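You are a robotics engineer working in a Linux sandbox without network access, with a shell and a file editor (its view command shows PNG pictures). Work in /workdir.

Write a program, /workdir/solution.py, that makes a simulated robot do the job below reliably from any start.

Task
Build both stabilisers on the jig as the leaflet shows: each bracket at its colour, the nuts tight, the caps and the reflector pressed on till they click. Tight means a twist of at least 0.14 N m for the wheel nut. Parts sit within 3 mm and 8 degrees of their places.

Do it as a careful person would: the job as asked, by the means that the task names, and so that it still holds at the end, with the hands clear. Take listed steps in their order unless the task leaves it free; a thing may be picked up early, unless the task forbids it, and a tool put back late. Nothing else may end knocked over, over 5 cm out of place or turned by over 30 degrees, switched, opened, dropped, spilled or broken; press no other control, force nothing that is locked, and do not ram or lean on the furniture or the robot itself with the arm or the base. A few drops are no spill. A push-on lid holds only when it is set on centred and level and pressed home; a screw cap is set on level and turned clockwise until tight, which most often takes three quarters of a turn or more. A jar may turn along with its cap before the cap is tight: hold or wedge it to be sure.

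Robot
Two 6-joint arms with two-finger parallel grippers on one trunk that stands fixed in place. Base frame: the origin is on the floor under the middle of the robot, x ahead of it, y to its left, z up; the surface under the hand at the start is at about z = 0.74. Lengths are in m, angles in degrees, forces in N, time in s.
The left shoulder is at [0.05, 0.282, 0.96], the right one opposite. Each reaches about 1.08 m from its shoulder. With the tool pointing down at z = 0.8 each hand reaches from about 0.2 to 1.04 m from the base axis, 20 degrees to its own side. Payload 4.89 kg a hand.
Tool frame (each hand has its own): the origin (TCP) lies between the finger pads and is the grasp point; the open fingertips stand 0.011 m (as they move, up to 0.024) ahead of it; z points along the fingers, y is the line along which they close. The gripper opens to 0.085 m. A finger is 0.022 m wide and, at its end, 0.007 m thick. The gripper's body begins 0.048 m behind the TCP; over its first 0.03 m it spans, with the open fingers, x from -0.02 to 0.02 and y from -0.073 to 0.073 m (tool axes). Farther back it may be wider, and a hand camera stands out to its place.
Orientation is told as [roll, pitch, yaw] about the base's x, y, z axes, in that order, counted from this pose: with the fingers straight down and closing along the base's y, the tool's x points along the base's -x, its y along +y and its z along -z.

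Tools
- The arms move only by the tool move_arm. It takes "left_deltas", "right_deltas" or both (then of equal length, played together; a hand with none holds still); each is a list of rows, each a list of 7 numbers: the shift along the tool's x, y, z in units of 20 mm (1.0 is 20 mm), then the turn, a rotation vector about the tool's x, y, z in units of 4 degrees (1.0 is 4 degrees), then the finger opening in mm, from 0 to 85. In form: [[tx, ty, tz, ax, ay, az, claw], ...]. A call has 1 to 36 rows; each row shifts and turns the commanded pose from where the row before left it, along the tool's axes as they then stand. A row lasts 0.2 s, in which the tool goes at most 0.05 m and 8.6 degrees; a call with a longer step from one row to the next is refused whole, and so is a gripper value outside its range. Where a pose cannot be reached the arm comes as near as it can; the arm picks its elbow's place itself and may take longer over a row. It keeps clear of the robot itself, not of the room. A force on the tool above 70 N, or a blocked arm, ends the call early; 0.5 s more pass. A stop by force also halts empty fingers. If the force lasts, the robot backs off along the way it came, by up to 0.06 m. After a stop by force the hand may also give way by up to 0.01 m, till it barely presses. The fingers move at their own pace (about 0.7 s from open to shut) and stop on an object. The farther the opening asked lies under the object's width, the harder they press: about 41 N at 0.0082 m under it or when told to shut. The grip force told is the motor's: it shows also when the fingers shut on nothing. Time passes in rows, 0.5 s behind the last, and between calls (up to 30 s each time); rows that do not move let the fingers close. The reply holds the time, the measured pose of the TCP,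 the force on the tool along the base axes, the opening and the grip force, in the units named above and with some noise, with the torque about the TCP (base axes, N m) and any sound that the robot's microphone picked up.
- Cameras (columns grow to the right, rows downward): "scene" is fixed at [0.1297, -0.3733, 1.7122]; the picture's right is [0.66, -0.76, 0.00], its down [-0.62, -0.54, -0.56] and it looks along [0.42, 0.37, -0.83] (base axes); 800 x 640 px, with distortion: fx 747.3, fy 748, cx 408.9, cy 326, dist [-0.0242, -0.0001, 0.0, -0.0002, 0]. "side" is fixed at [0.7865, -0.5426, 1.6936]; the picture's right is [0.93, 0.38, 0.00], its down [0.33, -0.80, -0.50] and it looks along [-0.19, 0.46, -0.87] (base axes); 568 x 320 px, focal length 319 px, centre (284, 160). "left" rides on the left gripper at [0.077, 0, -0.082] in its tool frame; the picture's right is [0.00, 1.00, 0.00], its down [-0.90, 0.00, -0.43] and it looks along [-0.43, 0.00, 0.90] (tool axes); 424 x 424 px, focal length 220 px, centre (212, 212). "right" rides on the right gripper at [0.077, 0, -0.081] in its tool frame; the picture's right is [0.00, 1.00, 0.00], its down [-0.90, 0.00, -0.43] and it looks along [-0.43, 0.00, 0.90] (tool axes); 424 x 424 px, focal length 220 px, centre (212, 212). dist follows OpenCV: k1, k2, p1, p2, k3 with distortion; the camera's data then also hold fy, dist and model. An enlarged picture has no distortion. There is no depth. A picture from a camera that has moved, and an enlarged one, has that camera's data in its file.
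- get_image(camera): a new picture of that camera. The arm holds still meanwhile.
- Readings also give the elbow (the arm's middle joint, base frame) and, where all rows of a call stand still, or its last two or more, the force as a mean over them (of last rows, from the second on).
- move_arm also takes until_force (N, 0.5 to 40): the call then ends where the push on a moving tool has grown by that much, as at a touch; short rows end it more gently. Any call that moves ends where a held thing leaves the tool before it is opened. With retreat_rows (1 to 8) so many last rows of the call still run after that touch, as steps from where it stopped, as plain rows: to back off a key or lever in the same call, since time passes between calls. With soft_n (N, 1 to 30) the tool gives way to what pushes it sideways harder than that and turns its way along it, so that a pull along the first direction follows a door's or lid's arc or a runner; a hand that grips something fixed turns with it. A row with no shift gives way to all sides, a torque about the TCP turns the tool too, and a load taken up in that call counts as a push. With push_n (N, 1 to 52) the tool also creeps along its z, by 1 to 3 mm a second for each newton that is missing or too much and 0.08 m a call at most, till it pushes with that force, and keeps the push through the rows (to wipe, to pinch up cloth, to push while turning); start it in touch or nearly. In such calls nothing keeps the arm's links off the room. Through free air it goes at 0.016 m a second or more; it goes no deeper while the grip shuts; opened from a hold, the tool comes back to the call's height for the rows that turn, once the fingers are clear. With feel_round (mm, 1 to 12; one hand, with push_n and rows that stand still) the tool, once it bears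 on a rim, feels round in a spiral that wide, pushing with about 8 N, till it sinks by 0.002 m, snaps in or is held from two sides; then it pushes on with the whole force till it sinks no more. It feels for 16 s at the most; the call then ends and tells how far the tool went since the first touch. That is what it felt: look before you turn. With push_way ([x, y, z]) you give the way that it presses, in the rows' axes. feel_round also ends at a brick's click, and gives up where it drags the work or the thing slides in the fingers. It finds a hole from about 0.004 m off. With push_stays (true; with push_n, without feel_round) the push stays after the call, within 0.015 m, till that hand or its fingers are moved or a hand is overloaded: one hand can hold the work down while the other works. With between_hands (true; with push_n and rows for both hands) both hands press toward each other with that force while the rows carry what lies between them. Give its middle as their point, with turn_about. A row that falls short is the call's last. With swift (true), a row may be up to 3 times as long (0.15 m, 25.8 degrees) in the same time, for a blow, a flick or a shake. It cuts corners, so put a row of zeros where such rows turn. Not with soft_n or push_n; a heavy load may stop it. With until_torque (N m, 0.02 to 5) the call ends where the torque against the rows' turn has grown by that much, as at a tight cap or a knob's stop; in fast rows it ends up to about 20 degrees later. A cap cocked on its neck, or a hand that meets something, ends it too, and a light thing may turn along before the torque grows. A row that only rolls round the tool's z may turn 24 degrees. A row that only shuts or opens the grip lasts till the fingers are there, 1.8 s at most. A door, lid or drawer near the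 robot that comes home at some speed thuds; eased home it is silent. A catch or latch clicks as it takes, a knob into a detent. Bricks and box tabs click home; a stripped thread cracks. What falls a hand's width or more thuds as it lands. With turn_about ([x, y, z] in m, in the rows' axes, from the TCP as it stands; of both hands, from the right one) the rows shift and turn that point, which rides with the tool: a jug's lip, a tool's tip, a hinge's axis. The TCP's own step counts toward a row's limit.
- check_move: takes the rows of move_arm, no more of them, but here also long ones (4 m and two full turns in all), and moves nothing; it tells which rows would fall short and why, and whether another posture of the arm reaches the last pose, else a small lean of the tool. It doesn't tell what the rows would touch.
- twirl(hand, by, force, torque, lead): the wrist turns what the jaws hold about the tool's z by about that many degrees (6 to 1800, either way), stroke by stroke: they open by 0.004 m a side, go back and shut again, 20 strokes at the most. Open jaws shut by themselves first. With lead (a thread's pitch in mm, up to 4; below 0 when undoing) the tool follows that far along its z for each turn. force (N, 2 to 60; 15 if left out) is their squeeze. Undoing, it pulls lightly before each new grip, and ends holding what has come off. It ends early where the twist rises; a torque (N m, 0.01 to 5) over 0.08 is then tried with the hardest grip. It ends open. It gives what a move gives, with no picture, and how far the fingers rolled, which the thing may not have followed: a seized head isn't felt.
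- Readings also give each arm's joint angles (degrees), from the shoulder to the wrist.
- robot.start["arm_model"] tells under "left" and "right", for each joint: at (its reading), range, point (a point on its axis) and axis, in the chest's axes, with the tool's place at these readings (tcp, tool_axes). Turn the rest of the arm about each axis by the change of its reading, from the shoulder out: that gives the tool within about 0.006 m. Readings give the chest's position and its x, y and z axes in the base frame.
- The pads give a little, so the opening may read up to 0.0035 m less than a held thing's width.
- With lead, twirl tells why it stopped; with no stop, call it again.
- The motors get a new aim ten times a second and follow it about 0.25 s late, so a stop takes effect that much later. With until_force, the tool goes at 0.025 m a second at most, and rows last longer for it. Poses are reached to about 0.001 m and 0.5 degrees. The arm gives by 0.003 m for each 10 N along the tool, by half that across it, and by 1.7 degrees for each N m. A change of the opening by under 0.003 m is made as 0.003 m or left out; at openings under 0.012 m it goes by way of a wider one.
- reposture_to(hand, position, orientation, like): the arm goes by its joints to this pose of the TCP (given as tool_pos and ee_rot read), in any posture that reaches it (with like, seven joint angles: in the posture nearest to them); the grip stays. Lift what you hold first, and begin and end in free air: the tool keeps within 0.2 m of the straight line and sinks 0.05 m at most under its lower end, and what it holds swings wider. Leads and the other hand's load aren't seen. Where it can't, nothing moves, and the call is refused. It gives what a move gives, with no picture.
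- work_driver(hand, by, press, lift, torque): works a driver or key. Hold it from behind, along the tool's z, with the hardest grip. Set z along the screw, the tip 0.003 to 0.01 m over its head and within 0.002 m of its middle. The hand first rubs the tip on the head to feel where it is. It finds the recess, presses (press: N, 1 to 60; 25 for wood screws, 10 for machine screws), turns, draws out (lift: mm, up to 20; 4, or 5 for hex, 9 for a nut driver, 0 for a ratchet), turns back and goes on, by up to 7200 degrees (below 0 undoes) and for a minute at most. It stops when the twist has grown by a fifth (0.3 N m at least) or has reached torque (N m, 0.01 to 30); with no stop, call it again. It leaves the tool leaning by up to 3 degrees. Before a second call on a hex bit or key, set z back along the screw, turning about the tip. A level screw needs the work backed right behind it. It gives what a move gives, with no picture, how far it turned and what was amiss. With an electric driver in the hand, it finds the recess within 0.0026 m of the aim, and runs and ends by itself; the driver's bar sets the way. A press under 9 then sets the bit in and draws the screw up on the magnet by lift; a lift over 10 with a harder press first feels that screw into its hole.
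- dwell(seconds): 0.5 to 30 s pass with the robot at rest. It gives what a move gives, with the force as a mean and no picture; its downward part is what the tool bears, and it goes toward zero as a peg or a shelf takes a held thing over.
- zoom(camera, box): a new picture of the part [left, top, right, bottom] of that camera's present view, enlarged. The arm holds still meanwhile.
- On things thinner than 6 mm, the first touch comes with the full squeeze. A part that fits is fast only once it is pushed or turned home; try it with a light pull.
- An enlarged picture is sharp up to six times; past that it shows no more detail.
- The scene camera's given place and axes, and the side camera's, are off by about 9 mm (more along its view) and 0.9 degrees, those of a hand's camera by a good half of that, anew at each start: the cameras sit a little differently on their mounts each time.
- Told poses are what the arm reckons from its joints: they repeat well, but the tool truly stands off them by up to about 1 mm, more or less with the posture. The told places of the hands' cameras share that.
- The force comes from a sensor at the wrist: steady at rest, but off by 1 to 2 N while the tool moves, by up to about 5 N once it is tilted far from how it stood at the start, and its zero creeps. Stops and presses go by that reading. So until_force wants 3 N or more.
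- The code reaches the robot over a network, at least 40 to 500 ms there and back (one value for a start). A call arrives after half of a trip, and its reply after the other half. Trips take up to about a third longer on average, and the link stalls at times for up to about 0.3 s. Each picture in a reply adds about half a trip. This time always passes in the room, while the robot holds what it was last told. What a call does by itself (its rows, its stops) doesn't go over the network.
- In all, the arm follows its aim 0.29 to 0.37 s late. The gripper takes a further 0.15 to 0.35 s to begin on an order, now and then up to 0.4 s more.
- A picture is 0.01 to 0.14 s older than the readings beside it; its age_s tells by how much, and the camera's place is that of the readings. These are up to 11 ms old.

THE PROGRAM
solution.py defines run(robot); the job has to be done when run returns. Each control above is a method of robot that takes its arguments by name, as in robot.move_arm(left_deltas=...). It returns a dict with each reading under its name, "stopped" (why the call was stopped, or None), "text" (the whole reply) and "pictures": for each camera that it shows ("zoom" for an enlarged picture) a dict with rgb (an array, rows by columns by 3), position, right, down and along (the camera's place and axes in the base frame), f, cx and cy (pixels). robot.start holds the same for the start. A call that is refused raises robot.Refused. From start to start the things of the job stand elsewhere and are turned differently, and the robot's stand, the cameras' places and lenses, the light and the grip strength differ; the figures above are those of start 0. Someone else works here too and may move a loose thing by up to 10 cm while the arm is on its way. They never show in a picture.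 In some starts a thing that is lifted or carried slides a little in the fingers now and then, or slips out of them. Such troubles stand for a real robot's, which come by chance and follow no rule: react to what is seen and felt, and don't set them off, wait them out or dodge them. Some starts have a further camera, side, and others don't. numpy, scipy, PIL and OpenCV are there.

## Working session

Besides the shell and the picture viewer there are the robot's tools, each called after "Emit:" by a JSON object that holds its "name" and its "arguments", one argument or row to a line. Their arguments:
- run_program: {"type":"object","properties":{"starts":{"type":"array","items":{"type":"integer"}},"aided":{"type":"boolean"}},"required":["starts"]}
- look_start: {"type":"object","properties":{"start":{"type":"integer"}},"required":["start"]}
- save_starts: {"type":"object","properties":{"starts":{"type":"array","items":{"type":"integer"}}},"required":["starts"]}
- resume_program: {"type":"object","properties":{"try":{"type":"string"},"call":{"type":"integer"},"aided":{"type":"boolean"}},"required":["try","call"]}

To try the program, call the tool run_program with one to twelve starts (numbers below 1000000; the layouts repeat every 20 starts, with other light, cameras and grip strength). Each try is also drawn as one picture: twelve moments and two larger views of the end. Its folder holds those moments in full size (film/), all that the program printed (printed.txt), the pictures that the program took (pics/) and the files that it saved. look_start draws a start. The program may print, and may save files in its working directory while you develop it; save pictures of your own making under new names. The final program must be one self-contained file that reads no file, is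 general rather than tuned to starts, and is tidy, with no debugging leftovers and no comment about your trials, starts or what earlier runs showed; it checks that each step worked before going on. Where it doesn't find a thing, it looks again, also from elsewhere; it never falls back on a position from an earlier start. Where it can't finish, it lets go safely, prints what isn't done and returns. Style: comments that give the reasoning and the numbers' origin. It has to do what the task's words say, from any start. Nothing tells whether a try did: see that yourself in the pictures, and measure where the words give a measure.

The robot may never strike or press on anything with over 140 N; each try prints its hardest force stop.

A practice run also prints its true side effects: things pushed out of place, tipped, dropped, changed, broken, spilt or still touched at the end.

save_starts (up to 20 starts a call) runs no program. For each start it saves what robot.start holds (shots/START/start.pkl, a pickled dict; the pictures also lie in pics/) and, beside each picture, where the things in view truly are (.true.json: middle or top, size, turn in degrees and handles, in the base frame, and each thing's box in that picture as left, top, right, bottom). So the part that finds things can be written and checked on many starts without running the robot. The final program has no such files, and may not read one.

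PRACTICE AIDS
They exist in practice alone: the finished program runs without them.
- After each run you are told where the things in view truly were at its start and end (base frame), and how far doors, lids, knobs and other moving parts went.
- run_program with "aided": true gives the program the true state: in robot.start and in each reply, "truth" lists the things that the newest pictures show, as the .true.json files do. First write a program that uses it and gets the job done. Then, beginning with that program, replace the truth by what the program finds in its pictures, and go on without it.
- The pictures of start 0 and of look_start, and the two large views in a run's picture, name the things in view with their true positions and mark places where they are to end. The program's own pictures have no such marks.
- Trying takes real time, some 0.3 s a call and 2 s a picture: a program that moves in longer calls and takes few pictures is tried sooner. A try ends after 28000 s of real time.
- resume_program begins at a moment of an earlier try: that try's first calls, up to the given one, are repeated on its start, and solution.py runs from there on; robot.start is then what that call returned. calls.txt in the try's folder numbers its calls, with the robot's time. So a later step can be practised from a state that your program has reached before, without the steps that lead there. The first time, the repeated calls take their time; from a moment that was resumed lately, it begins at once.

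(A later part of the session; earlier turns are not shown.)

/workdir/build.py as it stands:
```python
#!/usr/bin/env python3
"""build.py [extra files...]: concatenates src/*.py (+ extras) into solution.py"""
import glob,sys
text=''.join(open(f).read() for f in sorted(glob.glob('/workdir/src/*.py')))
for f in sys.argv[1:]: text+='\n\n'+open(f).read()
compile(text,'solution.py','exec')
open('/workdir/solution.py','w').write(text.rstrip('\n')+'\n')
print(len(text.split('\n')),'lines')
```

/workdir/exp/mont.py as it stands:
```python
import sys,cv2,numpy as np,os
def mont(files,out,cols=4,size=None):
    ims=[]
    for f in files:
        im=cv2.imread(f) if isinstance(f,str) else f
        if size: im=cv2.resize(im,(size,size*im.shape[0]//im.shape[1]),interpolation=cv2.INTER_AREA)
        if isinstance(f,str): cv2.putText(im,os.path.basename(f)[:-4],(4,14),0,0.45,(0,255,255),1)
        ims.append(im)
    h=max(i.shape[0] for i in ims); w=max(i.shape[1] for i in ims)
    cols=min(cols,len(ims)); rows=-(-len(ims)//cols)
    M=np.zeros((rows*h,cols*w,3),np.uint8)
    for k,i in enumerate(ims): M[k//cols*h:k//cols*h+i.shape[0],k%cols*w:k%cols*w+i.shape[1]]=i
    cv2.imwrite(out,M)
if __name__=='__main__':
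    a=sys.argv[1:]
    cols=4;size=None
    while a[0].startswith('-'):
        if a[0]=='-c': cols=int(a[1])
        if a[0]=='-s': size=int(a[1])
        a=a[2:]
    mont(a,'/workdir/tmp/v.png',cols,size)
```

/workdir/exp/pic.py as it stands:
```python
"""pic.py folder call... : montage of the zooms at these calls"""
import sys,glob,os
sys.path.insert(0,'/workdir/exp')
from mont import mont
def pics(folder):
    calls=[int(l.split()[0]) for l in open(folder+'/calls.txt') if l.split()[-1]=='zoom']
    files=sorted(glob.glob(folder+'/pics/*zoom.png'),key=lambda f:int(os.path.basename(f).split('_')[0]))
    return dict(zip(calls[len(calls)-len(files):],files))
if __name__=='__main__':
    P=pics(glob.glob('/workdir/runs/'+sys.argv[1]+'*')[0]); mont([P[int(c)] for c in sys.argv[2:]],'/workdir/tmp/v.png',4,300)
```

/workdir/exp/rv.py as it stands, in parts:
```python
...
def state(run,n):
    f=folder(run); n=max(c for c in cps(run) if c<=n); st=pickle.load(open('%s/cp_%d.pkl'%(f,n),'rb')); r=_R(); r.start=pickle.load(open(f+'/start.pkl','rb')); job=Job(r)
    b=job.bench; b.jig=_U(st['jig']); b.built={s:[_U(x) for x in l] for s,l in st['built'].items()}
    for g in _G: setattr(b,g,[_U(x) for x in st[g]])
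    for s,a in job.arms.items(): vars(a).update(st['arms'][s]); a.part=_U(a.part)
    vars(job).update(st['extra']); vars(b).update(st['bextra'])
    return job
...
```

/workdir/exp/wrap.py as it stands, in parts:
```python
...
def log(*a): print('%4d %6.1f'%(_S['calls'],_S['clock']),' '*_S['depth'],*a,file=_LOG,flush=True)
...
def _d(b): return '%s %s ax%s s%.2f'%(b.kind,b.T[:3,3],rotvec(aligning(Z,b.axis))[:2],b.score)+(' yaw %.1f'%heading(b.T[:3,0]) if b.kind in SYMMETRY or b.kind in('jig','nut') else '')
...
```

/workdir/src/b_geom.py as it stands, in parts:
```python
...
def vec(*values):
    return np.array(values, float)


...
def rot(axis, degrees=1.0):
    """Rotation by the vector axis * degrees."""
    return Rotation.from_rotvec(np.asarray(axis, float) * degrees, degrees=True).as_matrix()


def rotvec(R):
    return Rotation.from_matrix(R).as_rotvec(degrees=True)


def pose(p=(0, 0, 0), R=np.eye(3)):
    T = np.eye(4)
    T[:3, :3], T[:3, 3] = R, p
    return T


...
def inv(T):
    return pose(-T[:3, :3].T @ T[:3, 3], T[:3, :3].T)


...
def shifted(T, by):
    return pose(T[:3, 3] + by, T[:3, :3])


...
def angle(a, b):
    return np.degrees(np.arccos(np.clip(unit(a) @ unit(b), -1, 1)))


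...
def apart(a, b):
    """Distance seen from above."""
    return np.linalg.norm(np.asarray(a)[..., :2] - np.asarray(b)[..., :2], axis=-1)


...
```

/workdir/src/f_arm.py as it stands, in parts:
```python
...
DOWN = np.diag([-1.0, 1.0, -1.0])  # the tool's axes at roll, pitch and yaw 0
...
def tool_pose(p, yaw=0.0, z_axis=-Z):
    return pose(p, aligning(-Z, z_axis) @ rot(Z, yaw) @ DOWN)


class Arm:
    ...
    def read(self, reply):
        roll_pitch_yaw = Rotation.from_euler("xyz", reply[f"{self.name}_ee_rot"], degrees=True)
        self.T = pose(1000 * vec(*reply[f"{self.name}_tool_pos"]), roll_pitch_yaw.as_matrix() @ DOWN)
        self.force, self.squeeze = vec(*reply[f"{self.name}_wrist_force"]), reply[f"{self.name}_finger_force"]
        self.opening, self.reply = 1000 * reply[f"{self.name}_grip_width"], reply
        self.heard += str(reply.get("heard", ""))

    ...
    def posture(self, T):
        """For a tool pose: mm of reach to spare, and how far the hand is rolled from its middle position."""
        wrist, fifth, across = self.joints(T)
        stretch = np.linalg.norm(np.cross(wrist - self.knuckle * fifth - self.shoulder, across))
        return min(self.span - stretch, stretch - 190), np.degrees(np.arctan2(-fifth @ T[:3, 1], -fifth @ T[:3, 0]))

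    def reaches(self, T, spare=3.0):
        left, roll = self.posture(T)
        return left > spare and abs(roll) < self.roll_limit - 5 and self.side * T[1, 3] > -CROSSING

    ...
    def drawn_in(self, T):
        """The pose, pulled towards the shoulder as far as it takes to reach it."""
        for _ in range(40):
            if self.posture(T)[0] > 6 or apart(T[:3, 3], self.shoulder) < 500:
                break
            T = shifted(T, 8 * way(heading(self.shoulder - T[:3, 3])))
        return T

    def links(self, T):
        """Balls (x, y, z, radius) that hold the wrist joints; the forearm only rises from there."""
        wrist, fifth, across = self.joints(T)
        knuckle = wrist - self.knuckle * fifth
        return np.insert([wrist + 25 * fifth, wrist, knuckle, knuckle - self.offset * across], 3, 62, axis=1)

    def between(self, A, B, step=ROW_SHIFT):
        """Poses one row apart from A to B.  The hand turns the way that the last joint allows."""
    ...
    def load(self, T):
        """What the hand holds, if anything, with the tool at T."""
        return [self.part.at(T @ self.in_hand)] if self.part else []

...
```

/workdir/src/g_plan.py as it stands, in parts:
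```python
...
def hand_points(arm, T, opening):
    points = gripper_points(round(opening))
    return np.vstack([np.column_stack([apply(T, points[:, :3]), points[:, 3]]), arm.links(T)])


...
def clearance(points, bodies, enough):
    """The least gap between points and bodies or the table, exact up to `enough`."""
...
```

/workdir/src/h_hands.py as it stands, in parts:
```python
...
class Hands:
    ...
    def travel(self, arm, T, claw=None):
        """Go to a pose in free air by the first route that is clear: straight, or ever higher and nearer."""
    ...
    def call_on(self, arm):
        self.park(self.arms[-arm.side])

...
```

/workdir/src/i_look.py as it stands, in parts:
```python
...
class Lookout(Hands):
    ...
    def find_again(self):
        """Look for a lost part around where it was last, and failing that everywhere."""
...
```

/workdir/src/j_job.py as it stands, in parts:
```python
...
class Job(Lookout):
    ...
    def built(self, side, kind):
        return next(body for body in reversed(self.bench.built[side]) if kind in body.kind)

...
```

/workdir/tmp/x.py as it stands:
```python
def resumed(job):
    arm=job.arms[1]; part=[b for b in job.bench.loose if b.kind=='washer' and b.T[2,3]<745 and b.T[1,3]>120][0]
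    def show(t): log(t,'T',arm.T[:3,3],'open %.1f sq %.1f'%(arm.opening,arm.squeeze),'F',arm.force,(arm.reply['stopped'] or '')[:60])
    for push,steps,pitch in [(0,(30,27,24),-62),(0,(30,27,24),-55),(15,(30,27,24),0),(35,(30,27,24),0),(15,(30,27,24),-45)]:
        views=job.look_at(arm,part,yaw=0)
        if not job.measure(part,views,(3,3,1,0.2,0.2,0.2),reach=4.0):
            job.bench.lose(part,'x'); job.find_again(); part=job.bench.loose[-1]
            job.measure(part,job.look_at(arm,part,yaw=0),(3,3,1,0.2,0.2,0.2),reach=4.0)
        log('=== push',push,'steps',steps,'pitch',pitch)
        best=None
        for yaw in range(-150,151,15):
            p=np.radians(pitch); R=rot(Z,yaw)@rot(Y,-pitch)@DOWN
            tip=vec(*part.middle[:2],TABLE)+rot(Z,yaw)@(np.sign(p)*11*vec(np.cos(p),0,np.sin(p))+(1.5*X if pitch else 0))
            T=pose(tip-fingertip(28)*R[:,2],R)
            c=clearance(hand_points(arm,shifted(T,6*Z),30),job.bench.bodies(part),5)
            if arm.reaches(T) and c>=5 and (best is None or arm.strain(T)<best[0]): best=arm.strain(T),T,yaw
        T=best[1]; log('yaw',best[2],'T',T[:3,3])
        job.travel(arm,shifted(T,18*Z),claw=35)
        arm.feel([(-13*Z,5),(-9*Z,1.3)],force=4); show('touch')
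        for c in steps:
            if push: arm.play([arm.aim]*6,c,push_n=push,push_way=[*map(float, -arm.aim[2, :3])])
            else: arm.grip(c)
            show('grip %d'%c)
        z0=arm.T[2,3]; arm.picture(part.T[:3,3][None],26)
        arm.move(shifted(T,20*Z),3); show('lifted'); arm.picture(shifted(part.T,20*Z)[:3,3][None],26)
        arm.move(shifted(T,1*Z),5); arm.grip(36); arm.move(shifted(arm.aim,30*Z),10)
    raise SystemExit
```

```bash
cd /workdir && grep -v "> move" runs/028_start4/log.txt | cut -c13-130 | head -48
```

```text
 measure washer [399.97 148.69 739.79] ax[-0. -0.] s0.70 moved [ 0.35 -0.07 -0.36] 
 === push 0 steps (30, 27, 24) pitch -62
 yaw -30 T [415.07 139.97 760.93]
 touch T [414.8 140.1 760.7] open 35.2 sq 0.1 F [-0.9  0.1  2.9] stopped in row 10 (left hand): the force on the tool 
 grip 30 T [414.9 140.  760.9] open 30.4 sq 0.2 F [0.  0.3 3.3] 
 grip 27 T [414.6 140.5 761.1] open 26.0 sq 1.7 F [0.2 0.  3.8] 
 grip 24 T [414.8 140.2 761.1] open 24.0 sq 0.0 F [-0.9 -0.3  2.8] stopped in row 1 (left hand): the held thing left t
 lifted T [414.7 139.9 781. ] open 24.0 sq 0.0 F [-1.3 -0.6  1.8] 
 measure washer [399.97 148.69 739.79] ax[-0. -0.] s0.12 moved [0. 0. 0.] FAILED
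 !! TROUBLE the washer x
 find again washer [399.97 148.69 739.79] ax[-0. -0.] s0.12
 found washer [391.17 154.14 739.94] ax[0. 0.] s0.77
 measure washer [391.39 153.98 739.87] ax[ 0. -0.] s0.69 moved [ 0.22 -0.15 -0.08] 
 === push 0 steps (30, 27, 24) pitch -55
 yaw -15 T [405.65 150.16 762.72]
 touch T [405.8 150.1 762.4] open 35.2 sq 0.3 F [-0.3 -0.3  3.4] stopped in row 10 (left hand): the force on the tool 
 grip 30 T [405.9 150.2 762.7] open 30.0 sq 0.1 F [-0.7 -0.2  3.2] 
 grip 27 T [406.  150.2 762.8] open 27.2 sq 0.0 F [-0.8 -0.4  3.3] 
 grip 24 T [406.1 150.4 762.9] open 24.4 sq 0.2 F [-0.8 -0.5  2.7] stopped in row 1 (left hand): the held thing left t
 lifted T [405.4 149.6 782.9] open 24.4 sq 0.0 F [-0.8 -1.2  2.3] 
 measure washer [391.39 153.98 739.87] ax[ 0. -0.] s0.14 moved [0. 0. 0.] FAILED
 !! TROUBLE the washer x
 find again washer [391.39 153.98 739.87] ax[ 0. -0.] s0.14
 found washer [385.66 155.51 740.16] ax[0. 0.] s0.76
 measure washer [385.64 155.16 739.72] ax[-0. -0.] s0.71 moved [-0.03 -0.34 -0.44] 
 === push 15 steps (30, 27, 24) pitch 0
 yaw -15 T [385.63 155.16 763.9 ]
 touch T [385.8 155.1 763.3] open 34.8 sq 0.1 F [-1.3 -0.4  1.1] stopped in row 10 (left hand): the force on the tool 
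 grip 30 T [385.9 155.3 763.5] open 30.4 sq 1.1 F [-3.2  0.5 15. ] 
 grip 27 T [385.8 155.  764.1] open 25.6 sq 1.6 F [-3.1  0.7 14.9] 
 grip 24 T [385.7 155.2 764.2] open 20.8 sq 0.1 F [-5.5  0.5 17. ] 
 lifted T [385.  155.2 777.7] open 23.6 sq 0.1 F [-0.5 -0.4 -0.5] 
 measure washer [385.64 155.16 739.72] ax[-0. -0.] s0.00 moved [0. 0. 0.] FAILED
 !! TROUBLE the washer x
 find again washer [385.64 155.16 739.72] ax[-0. -0.] s0.00
 found washer [478.21 156.09 739.72] ax[0. 0.] s0.72
 measure washer [478.16 155.67 739.36] ax[-0.01  0.  ] s0.72 moved [-0.05 -0.42 -0.36] 
 === push 35 steps (30, 27, 24) pitch 0
 yaw -15 T [478.16 155.67 763.9 ]
 touch T [478.1 155.9 763.2] open 34.8 sq 0.3 F [-1.4 -0.4  0.8] stopped in row 10 (left hand): the force on the tool 
 grip 30 T [477.8 155.  763.8] open 28.4 sq 7.8 F [-11.9   1.4  36.3] 
 grip 27 T [479.6 154.9 764.9] open 26.8 sq 6.2 F [-4.1  0.7 35. ] 
 grip 24 T [479.9 155.1 765.2] open 24.0 sq 4.7 F [-4.1 -0.4 35.2] 
 lifted T [476.6 156.  770.5] open 22.8 sq 0.1 F [-1.8 -0.2  0.3] stopped in row 7 (left hand): the held thing left th
 measure washer [476.29 155.26 740.02] ax[-0.01  0.01] s0.68 moved [-1.88 -0.4   0.66] 
 === push 15 steps (30, 27, 24) pitch -45
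 yaw -15 T [486.54 152.51 764.68]
 touch T [486.7 152.5 764.4] open 35.6 sq 0.1 F [-0.4 -1.   3.2] stopped in row 9 (left hand): the force on the tool c
```

```bash
cd /workdir && python3 - <<'E'
s=open('tmp/x.py').read()
s=s.replace("for push,steps,pitch in [(0,(30,27,24),-62),(0,(30,27,24),-55),(15,(30,27,24),0),(35,(30,27,24),0),(15,(30,27,24),-45)]:","for push,steps,pitch,past in [(0,(30,27,24),-64,2),(0,(30,27,24),-64,3.5),(0,(30,27,24),-64,0.7),(0,(30,27,24),-55,2),(0,(30,27,24),-45,1.5)]:")
s=s.replace("(1.5*X if pitch else 0)","-past*X").replace("'pitch',pitch)","'pitch',pitch,'past',past)")
open('tmp/x.py','w').write(s)
E
python3 build.py exp/wrap.py tmp/x.py
```

```text
2142 lines
```

Emit:
{"name": "resume_program", "arguments": {
  "try": "024_start4",
  "call": 585
}}

```text
start 4: the program ran to its end; ended at 993 s after 89 calls; force stops 0; side effects: none; picture: runs/029_start4/film.png
truly, at the start (base frame, m): wheel bolt middle [0.542, 0.249, 0.785], turned -82.0 degrees; green-banded bracket middle [0.678, 0.284, 0.77], turned -175.0 degrees; thick spacer middle [0.784, 0.245, 0.746], turned -12.0 degrees; wheel washer middle [0.529, 0.348, 0.759], turned -82.0 degrees; brass bush middle [0.509, 0.116, 0.755], turned 49.0 degrees; stabiliser wheel middle [0.839, 0.385, 0.755], turned 14.0 degrees; wheel washer middle [0.491, 0.242, 0.759], turned -82.0 degrees; wheel bolt middle [0.611, -0.125, 0.785], turned -97.0 degrees; red-banded bracket middle [0.689, -0.174, 0.77], turned 3.0 degrees; thick spacer middle [0.521, -0.054, 0.746], turned 139.0 degrees; wheel washer middle [0.599, -0.225, 0.759], turned -97.0 degrees; brass bush middle [0.736, -0.314, 0.755], turned -35.0 degrees; stabiliser wheel middle [0.85, -0.3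, 0.755], turned -48.0 degrees; wheel washer middle [0.56, -0.119, 0.759], turned -97.0 degrees; wheel nut middle [0.484, 0.291, 0.763], turned -82.0 degrees; hub cap middle [0.58, 0.455, 0.754], turned -99.0 degrees
truly, at the end (base frame, m): wheel bolt middle [0.746, 0.115, 0.824], turned -90.0 degrees; green-banded bracket middle [0.675, 0.115, 0.778], turned -90.0 degrees; wheel washer middle [0.385, 0.157, 0.741], turned -120.0 degrees; stabiliser wheel middle [0.747, 0.114, 0.829], turned -12.0 degrees; wheel washer middle [0.359, 0.047, 0.741], turned -120.0 degrees; wheel bolt middle [0.744, -0.034, 0.824], turned -90.0 degrees; red-banded bracket middle [0.674, -0.035, 0.778], turned -90.0 degrees; brass bush middle [0.744, -0.034, 0.829], turned -34.0 degrees; stabiliser wheel middle [0.745, -0.034, 0.829], turned -31.0 degrees; wheel nut middle [0.459, 0.029, 0.745], turned -120.0 degrees; hub cap middle [0.58, 0.455, 0.754], turned -99.0 degrees; wheel nut middle [0.553, -0.168, 0.763], turned -97.0 degrees; hub cap middle [0.503, -0.219, 0.759], turned -111.0 degrees; round reflector middle [0.42, -0.132, 0.749], turned 169.0 degrees; stabiliser parts board middle [0.506, 0.319, 0.752], turned -82.0 degrees; bracket rest middle [0.677, 0.295, 0.764], turned 95.0 degrees
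CRASH
```

```bash
cd /workdir && grep -v "> move\|TROUBLE\|find again\|found" runs/029_start4/log.txt | cut -c13-120 | head -44
```

```text
 measure washer [399.97 148.69 739.79] ax[-0. -0.] s0.70 moved [ 0.35 -0.07 -0.36] 
 === push 0 steps (30, 27, 24) pitch -64 past 2
 yaw -30 T [412.67 141.36 760.36]
 touch T [412.4 141.8 760.1] open 35.2 sq 0.1 F [-0.4  0.3  3.4] stopped in row 10 (left hand): the force on
 grip 30 T [412.5 141.8 760.3] open 30.8 sq 0.0 F [-1.  0.  2.] 
 grip 27 T [412.5 141.8 760.4] open 28.1 sq 4.2 F [-0.9 -0.3  2.6] 
 grip 24 T [412.5 141.8 760.4] open 28.1 sq 25.0 F [-1.3  0.   2.6] 
 lifted T [412.4 141.7 779.7] open 28.1 sq 25.3 F [-0.7 -0.3  1.6] 
 measure washer [400.02 148.99 739.63] ax[-0. -0.] s0.69 moved [ 0.05  0.31 -0.16] 
 === push 0 steps (30, 27, 24) pitch -64 past 3.5
 yaw -30 T [411.41 142.41 760.36]
 touch T [411.4 142.1 760.2] open 36.9 sq 0.5 F [-0.9 -0.3  3.7] stopped in row 10 (left hand): the force on
 grip 30 T [411.5 142.2 760.4] open 30.0 sq 0.2 F [-1.2  0.4  4.2] 
 grip 27 T [411.5 142.1 760.5] open 28.1 sq 3.9 F [-1.1  0.   3.3] 
 grip 24 T [411.5 142.1 760.5] open 28.1 sq 24.4 F [-1.2  0.4  3.2] 
 lifted T [410.7 142.9 780.2] open 28.1 sq 24.7 F [-0.5 -0.3  1.4] 
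 measure washer [399.91 149.19 739.11] ax[-0.01 -0.  ] s0.72 moved [-0.11  0.2  -0.52] 
 === push 0 steps (30, 27, 24) pitch -64 past 0.7
 yaw -30 T [413.73 141.22 760.36]
 touch T [413.7 141.2 760.1] open 36.9 sq 0.0 F [-1.  -0.1  3.4] stopped in row 10 (left hand): the force on
 grip 30 T [413.9 141.2 760.3] open 30.0 sq 0.2 F [-0.7 -0.2  4.3] 
 grip 27 T [413.9 141.2 760.4] open 27.2 sq 0.1 F [-1.  -0.1  3.1] 
 grip 24 T [413.6 140.5 760.5] open 24.0 sq 0.1 F [-0.8 -1.1  6.1] 
 lifted T [413.6 141.6 780.2] open 24.0 sq 0.2 F [-1.  -0.2  1.7] 
 measure washer [399.91 149.19 739.11] ax[-0.01 -0.  ] s0.06 moved [0. 0. 0.] FAILED
 measure washer [386.39 156.82 739.04] ax[-0.01  0.  ] s0.72 moved [-0.11 -0.07 -0.71] 
 === push 0 steps (30, 27, 24) pitch -55 past 2
 yaw -15 T [397.27 153.91 762.72]
 touch T [397.9 154.3 762.3] open 35.2 sq 0.1 F [-0.9 -1.3  3.5] stopped in row 10 (left hand): the force on
 grip 30 T [398.1 154.3 762.6] open 30.0 sq 0.1 F [-0.5 -1.3  3.4] 
 grip 27 T [397.3 153.6 762.7] open 26.8 sq 6.8 F [-1.3 -1.   3.1] 
 grip 24 T [397.4 153.6 762.8] open 26.8 sq 17.1 F [-0.9 -0.7  2.4] 
 lifted T [397.5 153.4 782.3] open 26.8 sq 16.9 F [-1.2 -1.3  2.1] 
 measure washer [386.63 156.36 739.13] ax[-0.01  0.  ] s0.71 moved [ 0.24 -0.46  0.09] 
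 === push 0 steps (30, 27, 24) pitch -45 past 1.5
 yaw -15 T [393.99 154.39 764.68]
 touch T [393.7 154.4 764.3] open 36.4 sq 0.2 F [-0.5 -0.5  3.7] stopped in row 10 (left hand): the force on
 grip 30 T [393.9 154.4 764.7] open 30.4 sq 0.3 F [-1.  -0.7  4.2] 
 grip 27 T [394.  154.4 764.8] open 26.8 sq 6.5 F [-1.  -0.6  3.1] 
 grip 24 T [394.1 154.3 764.8] open 26.8 sq 17.6 F [-1.2 -0.4  6.2] 
 lifted T [394.1 154.4 783.8] open 26.8 sq 17.2 F [-0.7 -0.7  2.1] 
 Traceback (most recent call last):
tion.py", line 2109, in run
med' in globals(): resumed(job)
```

```bash
cd /workdir
cat > tmp/a.py <<'E'
exec(open('/workdir/exp/rv.py').read())
job=state('024_start0',552); b=job.bench
print(_d(b.jig)); p=b.loose[-1]; print(_d(p), inv(b.jig.T)@p.T)
for l in b.built.values(): print([x.kind for x in l])
E
python3 tmp/a.py; python3 exp/pic.py 024_start0 543 545 547 549
```

```text
jig [695.46  40.36 740.96] ax[ 0.   -0.03] s0.68 yaw 0.0
nut [448.52 244.59 758.11] ax[-0.  0.] s0.66 yaw 111.5 [[  -0.37   -0.93    0.   -246.9 ]
 [   0.93   -0.37    0.    204.26]
 [   0.      0.      1.     17.26]
 [   0.      0.      0.      1.  ]]
['bolt', 'green bracket', 'spacer', 'washer', 'bush']
['bolt', 'red bracket', 'spacer', 'washer']Traceback (most recent call last):
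  File "/workdir/exp/pic.py", line 10, in <module>
    P=pics(glob.glob('/workdir/runs/'+sys.argv[1]+'*')[0]); mont([P[int(c)] for c in sys.argv[2:]],'/workdir/tmp/v.png',4,300)
                                                                  ~^^^^^^^^
KeyError: 543
```

View /workdir/tmp/v.png

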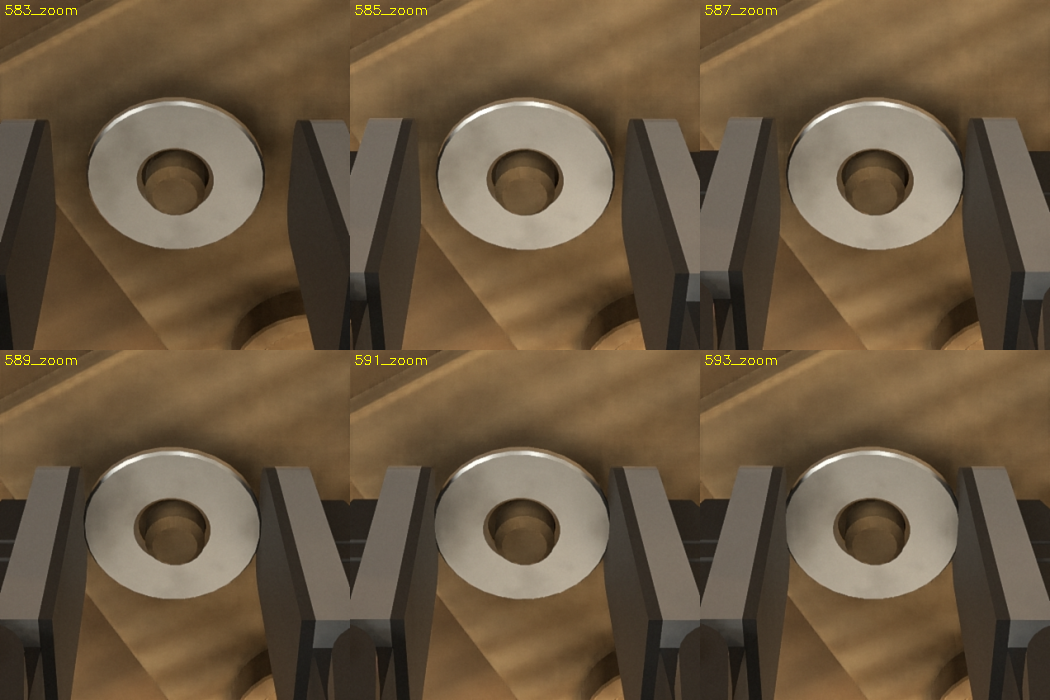

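```bash
cd /workdir && cat > tmp/x.py <<'E'
def resumed(job):
    pl=Arm.play
    def play(s,poses,*a,**k):
        rows=[];A=s.aim
        for T in poses[:36]:
            st=inv(A)@T;A=T; rows.append([*map(float, st[:3, 3] / 20), *map(float, rotvec(st[:3, :3]) / 4), 85.])
        c=s.robot._r.check_move(**{s.name+'_deltas':rows})
        r=pl(s,poses,*a,**k); log('play',s.name,len(poses),'goal',poses[-1][:3,3],'z',poses[-1][:3,2],'got',s.T[:3,3],s.posture(poses[-1]),s.reply[s.name+'_joint angles'],'other',job.arms[-s.side].T[:3,3]); log({k:v for k,v in c.items() if k not in('pictures',)})
        return r
    Arm.play=play
    job.find_again()
E
echo '["/workdir/runs/024_start9",143]' > tmp/resume.json; python3 build.py exp/wrap.py tmp/x.py
```

```text
2126 lines
```

Emit:
{"name": "resume_program", "arguments": {
  "try": "024_start9",
  "call": 143
}}

```text
start 9: the program ran to its end; ended at 143 s after 11 calls; force stops 0; side effects: none; picture: runs/030_start9/film.png
truly, at the start (base frame, m): wheel bolt middle [0.459, 0.175, 0.785], turned -108.0 degrees; green-banded bracket middle [0.695, 0.288, 0.77], turned -172.0 degrees; thick spacer middle [0.463, 0.038, 0.746], turned -6.0 degrees; wheel washer middle [0.49, 0.27, 0.759], turned -108.0 degrees; brass bush middle [0.584, 0.197, 0.755], turned 96.0 degrees; stabiliser wheel middle [0.84, 0.341, 0.755], turned -117.0 degrees; wheel washer middle [0.409, 0.191, 0.759], turned -108.0 degrees; wheel bolt middle [0.624, -0.175, 0.785], turned -91.0 degrees; red-banded bracket middle [0.734, -0.227, 0.77], turned 17.0 degrees; thick spacer middle [0.686, -0.001, 0.754], turned 85.0 degrees; wheel washer middle [0.623, -0.275, 0.759], turned -91.0 degrees; brass bush middle [0.426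, -0.23, 0.755], turned -54.0 degrees; stabiliser wheel middle [0.88, -0.341, 0.755], turned 67.0 degrees; wheel washer middle [0.572, -0.174, 0.759], turned -91.0 degrees; wheel nut middle [0.425, 0.239, 0.763], turned -108.0 degrees; hub cap middle [0.439, 0.316, 0.764], turned 65.0 degrees
truly, at the end (base frame, m): wheel bolt middle [0.459, 0.175, 0.785], turned -108.0 degrees; green-banded bracket middle [0.338, -0.06, 0.754], turned -150.0 degrees; thick spacer middle [0.463, 0.038, 0.746], turned -6.0 degrees; wheel washer middle [0.358, 0.082, 0.741], turned -150.0 degrees; brass bush middle [0.584, 0.197, 0.755], turned 96.0 degrees; stabiliser wheel middle [0.84, 0.341, 0.755], turned -117.0 degrees; wheel washer middle [0.409, 0.191, 0.759], turned -108.0 degrees; wheel bolt middle [0.624, -0.175, 0.785], turned -91.0 degrees; red-banded bracket middle [0.734, -0.227, 0.77], turned 17.0 degrees; thick spacer middle [0.686, -0.001, 0.754], turned 85.0 degrees; wheel washer middle [0.623, -0.275, 0.759], turned -91.0 degrees; brass bush middle [0.426, -0.23, 0.755], turned -54.0 degrees; stabiliser wheel middle [0.88, -0.341, 0.755], turned 67.0 degrees; wheel washer middle [0.572, -0.174, 0.759], turned -91.0 degrees; wheel nut middle [0.425, 0.239, 0.763], turned -108.0 degrees; hub cap middle [0.439, 0.316, 0.764], turned 65.0 degrees
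CRASH
```

```bash
cd /workdir && cat runs/030_start9/log.txt | cut -c13-700 | head -14
```

```text
 find again green bracket [ 374.16 -122.5   749.11] ax[16.44  9.32] s0.00 yaw -60.0
 play left 8 goal [ 392.69   36.   1050.  ] z [-0.18 -0.31 -0.93] got [ 393.3   35.9 1050.1] (np.float64(298.2576562290928), np.float64(23.048284845015427)) [23.5, -1.2, 0.0, 106.6, 102.8, 69.4, 23.0] other [ 359.7 -749.8 1050.8]
 {'stopped': None, 'text': 'every row is in reach', 'every row is in reach': ''}
 play left 3 goal [ 282.69   36.   1050.  ] z [ 0.18 -0.31 -0.93] got [ 282.7   36.1 1050.1] (np.float64(179.77503510828944), np.float64(39.154338276915716)) [37.8, -18.6, 0.0, 126.5, 127.3, 82.2, 39.1] other [ 359.7 -749.8 1050.8]
 {'stopped': None, 'text': 'every row is in reach', 'every row is in reach': ''}
 play left 3 goal [ 227.69  -59.26 1050.  ] z [ 0.35 -0.   -0.93] got [ 228.2  -59.5 1049.6] (np.float64(285.38817344107514), np.float64(62.74080987335671)) [64.4, -0.2, 0.0, 108.8, 117.7, 108.9, 62.8] other [ 359.7 -749.8 1050.8]
 {'stopped': None, 'text': 'every row is in reach', 'every row is in reach': ''}
 play left 3 goal [ 282.69 -154.53 1050.  ] z [ 0.18  0.31 -0.93] got [ 266.3 -125.5 1049.6] (np.float64(161.94041435689417), np.float64(64.79432226220379)) [63.3, 16.0, 0.0, 85.7, 96.5, 107.5, 64.1] other [ 359.7 -749.8 1050.8]
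 {'stopped': None, 'text': 'left hand would fall short: row 3 (row 3: the arm would meet the other arm; short by 0.034 m and 6.0 degrees; no clear posture reaches the last pose from here; it does with the tool turned by [-15.0, 0.0, -3.0] degrees about the base axes)', 'left hand would fall short': 'row 3 (row 3: the arm would meet the other arm; short by 0.034 m and 6.0 degrees; no clear posture reaches the last pose from here; it does with the tool turned by [-15.0, 0.0, -3.0] degrees about the base axes)'}
 !! TROUBLE the arm fell short of its goal
 Traceback (most recent call last):
tion.py", line 2109, in run
med' in globals(): resumed(job)
                   ~~~~~~~^^^^^
```

```bash
cd /workdir && cat > tmp/x.py <<'E'
def resumed(job):
    rng=np.random.default_rng(0); out=[]
    for side,s in job.arms.items():
        job.call_on(s); job.travel(s,tool_pose((550,150*side,1000)))
        n=0
        while n<450:
            lean=rng.choice([0,20,30,45,62,62]); yaw=rng.uniform(-180,180)
            R=rot(Z,yaw)@rot(Y,lean*rng.choice([1,-1]))@rot(X,rng.choice([0,0,15,-15,30,-30]))@DOWN
            T=pose((rng.uniform(250,500) if n%2 else rng.uniform(250,1000),side*rng.uniform(-330,600),rng.choice([765,850,1050])),R)
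            if not s.reaches(T) or clearance(hand_points(s,T,30),[],1)<0: continue
            up=s.drawn_in(shifted(T,max(950-T[2,3],0)*Z)); poses=s.between(s.aim,up)+s.between(up,T)
            if min(s.posture(P)[0] for P in poses)<0: continue
            poses=poses[::-1][::2][::-1]
            rows=[];A=s.aim
            for P in poses:
                st=inv(A)@P;A=P; rows.append([*map(float, st[:3, 3] / 20), *map(float, rotvec(st[:3, :3]) / 4), 85.])
            try: c=s.robot._r.check_move(**{s.name+'_deltas':rows})['text']
            except Exception as e: c='REFUSED '+str(e)
            out.append((side,T,poses,c)); n+=1
    pickle.dump(out,open('reach.pkl','wb')); raise SystemExit
E
python3 build.py exp/wrap.py tmp/x.py
```

```text
2135 lines
```

Emit:
{"name": "resume_program", "arguments": {
  "try": "024_start9",
  "call": 143
}}

```text
start 9: the program ran to its end; ended at 204 s after 903 calls; force stops 0; side effects: none; picture: runs/031_start9/film.png
truly, at the start (base frame, m): wheel bolt middle [0.459, 0.175, 0.785], turned -108.0 degrees; green-banded bracket middle [0.695, 0.288, 0.77], turned -172.0 degrees; thick spacer middle [0.463, 0.038, 0.746], turned -6.0 degrees; wheel washer middle [0.49, 0.27, 0.759], turned -108.0 degrees; brass bush middle [0.584, 0.197, 0.755], turned 96.0 degrees; stabiliser wheel middle [0.84, 0.341, 0.755], turned -117.0 degrees; wheel washer middle [0.409, 0.191, 0.759], turned -108.0 degrees; wheel bolt middle [0.624, -0.175, 0.785], turned -91.0 degrees; red-banded bracket middle [0.734, -0.227, 0.77], turned 17.0 degrees; thick spacer middle [0.686, -0.001, 0.754], turned 85.0 degrees; wheel washer middle [0.623, -0.275, 0.759], turned -91.0 degrees; brass bush middle [0.426, -0.23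, 0.755], turned -54.0 degrees; stabiliser wheel middle [0.88, -0.341, 0.755], turned 67.0 degrees; wheel washer middle [0.572, -0.174, 0.759], turned -91.0 degrees; wheel nut middle [0.425, 0.239, 0.763], turned -108.0 degrees; hub cap middle [0.439, 0.316, 0.764], turned 65.0 degrees
truly, at the end (base frame, m): wheel bolt middle [0.459, 0.175, 0.785], turned -108.0 degrees; green-banded bracket middle [0.338, -0.06, 0.754], turned -150.0 degrees; thick spacer middle [0.463, 0.038, 0.746], turned -6.0 degrees; wheel washer middle [0.358, 0.082, 0.741], turned -150.0 degrees; brass bush middle [0.584, 0.197, 0.755], turned 96.0 degrees; stabiliser wheel middle [0.84, 0.341, 0.755], turned -117.0 degrees; wheel washer middle [0.409, 0.191, 0.759], turned -108.0 degrees; wheel bolt middle [0.624, -0.175, 0.785], turned -91.0 degrees; red-banded bracket middle [0.734, -0.227, 0.77], turned 17.0 degrees; thick spacer middle [0.686, -0.001, 0.754], turned 85.0 degrees; wheel washer middle [0.623, -0.275, 0.759], turned -91.0 degrees; brass bush middle [0.426, -0.23, 0.755], turned -54.0 degrees; stabiliser wheel middle [0.88, -0.341, 0.755], turned 67.0 degrees; wheel washer middle [0.572, -0.174, 0.759], turned -91.0 degrees; wheel nut middle [0.425, 0.239, 0.763], turned -108.0 degrees; hub cap middle [0.439, 0.316, 0.764], turned 65.0 degrees
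CRASH
```

```bash
cd /workdir && cat > tmp/a.py <<'E'
exec(open('/workdir/exp/rv.py').read())
import re,collections
job=state('024_start9',143); out=pickle.load(open('runs/031_start9/reach.pkl','rb'))
print([a.shoulder for a in job.arms.values()], job.arms[1].offset, job.arms[-1].offset)
c=collections.Counter()
for side,T,poses,t in out:
    m=re.search(r'row \d+: ([^;)]*)',t); c[side,m.group(1)[:60] if m else t[:50]]+=1
for k,v in c.most_common(): print(v,k)
E
python3 tmp/a.py
```

```text
[array([ 59.8, 419.9, 960. ]), array([  59.8, -420.1,  960. ])] -134.05421999999996 134.11795
421 (1, 'every row is in reach')
421 (-1, 'every row is in reach')
20 (-1, 'the arm would meet the other arm')
18 (1, 'the arm would meet the other arm')
11 (1, "the arm would meet the robot's body")
9 (-1, "the arm would meet the robot's body")
```

```bash
cd /workdir && cat > tmp/a.py <<'E'
exec(open('/workdir/exp/rv.py').read())
import re,collections
job=state('024_start9',143); out=pickle.load(open('runs/031_start9/reach.pkl','rb'))
rows=[]
for side,T,poses,t in out:
    a=job.arms[side]; o=job.arms[-side]; L=a.links(T)[:,:3]
    m=re.search(r'row \d+: ([^;)]*)',t); k=0 if not m else 1 if 'other' in m.group(1) else 2
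    rows.append((k,apart(L,o.shoulder).min(),L[:,0].min(),apart(L,a.shoulder).min(),(side*L[:,1]).min(),side*T[1,3],angle(T[:3,2],-Z),a.posture(T)[0],apart(L,vec(0,0,0)).min()))
r=np.array(rows); np.set_printoptions(precision=0,suppress=True,linewidth=200)
print('k dOther xmin dOwn ymin Ty lean spare dTrunk')
for k in (1,2): print(r[r[:,0]==k][np.argsort(-r[r[:,0]==k][:,2])][:14])
for dO in (0,300,330,360,400):
  for xm in (0,150,200,230,260):
    ok=(r[:,1]>dO)&(r[:,2]>xm); print(dO,xm,'lost good',np.sum(~ok&(r[:,0]==0)),'bad left',np.sum(ok&(r[:,0]>0)),end=' | ')
  print()
E
python3 tmp/a.py
```

```text
k dOther xmin dOwn ymin Ty lean spare dTrunk
[[   1.  280.  264.  652. -323. -301.    0.  151.  340.]
 [   1.  237.  260.  729. -386. -206.   52.   31.  392.]
 [   1.  284.  259.  634. -305. -283.    0.  181.  325.]
 [   1.  255.  249.  666. -330. -271.   62.  138.  341.]
 [   1.  221.  245.  729. -364. -149.   63.   84.  386.]
 [   1.  230.  245.  715. -389. -268.   25.   88.  375.]
 [   1.  225.  243.  720. -395. -248.   66.   94.  378.]
 [   1.  224.  239.  708. -357. -165.   66.  106.  367.]
 [   1.  214.  230.  709. -369. -184.   45.   37.  363.]
 [   1.  222.  225.  677. -352. -211.   30.  125.  337.]
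 [   1.  248.  224.  624. -297. -135.   45.  184.  299.]
 [   1.  228.  212.  635. -319. -325.   20.  176.  299.]
 [   1.  204.  198.  648. -328. -177.   33.   85.  302.]
 [   1.  185.  197.  688. -381. -295.   25.  118.  332.]]
[[   2.  805.  650.  645.   98.  295.   63.  170.  662.]
 [   2.  708.  463.  459.  127.  333.   62.  279.  490.]
 [   2.  834.  399.  343.  334.  559.   62.  155.  535.]
 [   2.  385.  243.  474. -134.   -3.   63.  310.  246.]
 [   2.  613.  207.  237.  152.  -51.   62.   94.  281.]
 [   2.  634.  188.  201.  176.  327.   63.   59.  286.]
 [   2.  510.  183.  289.   43.  205.   62.   99.  222.]
 [   2.  418.  182.  379.  -45.   34.   63.  214.  185.]
 [   2.  567.  135.  199.  122.  270.   62.   12.  235.]
 [   2.  987.  114.  180.  550.  385.   62.  151.  601.]
 [   2.  364.  112.  372.  -72.   -6.   62.  203.  115.]
 [   2.  312.   77.  397. -114.  -50.   45.  208.   77.]
 [   2.  785.   72.   56.  365.  372.   63.   98.  372.]
 [   2.  821.   66.   20.  401.  476.   52.  107.  407.]]
0 0 lost good 1 bad left 58 | 0 150 lost good 41 bad left 36 | 0 200 lost good 102 bad left 17 | 0 230 lost good 142 bad left 13 | 0 260 lost good 193 bad left 5 | 
300 0 lost good 13 bad left 20 | 300 150 lost good 51 bad left 8 | 300 200 lost good 108 bad left 5 | 300 230 lost good 147 bad left 4 | 300 260 lost good 196 bad left 3 | 
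330 0 lost good 29 bad left 18 | 330 150 lost good 66 bad left 8 | 330 200 lost good 122 bad left 5 | 330 230 lost good 158 bad left 4 | 330 260 lost good 205 bad left 3 | 
360 0 lost good 47 bad left 18 | 360 150 lost good 83 bad left 8 | 360 200 lost good 138 bad left 5 | 360 230 lost good 172 bad left 4 | 360 260 lost good 216 bad left 3 | 
400 0 lost good 69 bad left 16 | 400 150 lost good 102 bad left 7 | 400 200 lost good 155 bad left 4 | 400 230 lost good 187 bad left 3 | 400 260 lost good 228 bad left 3 | 
```

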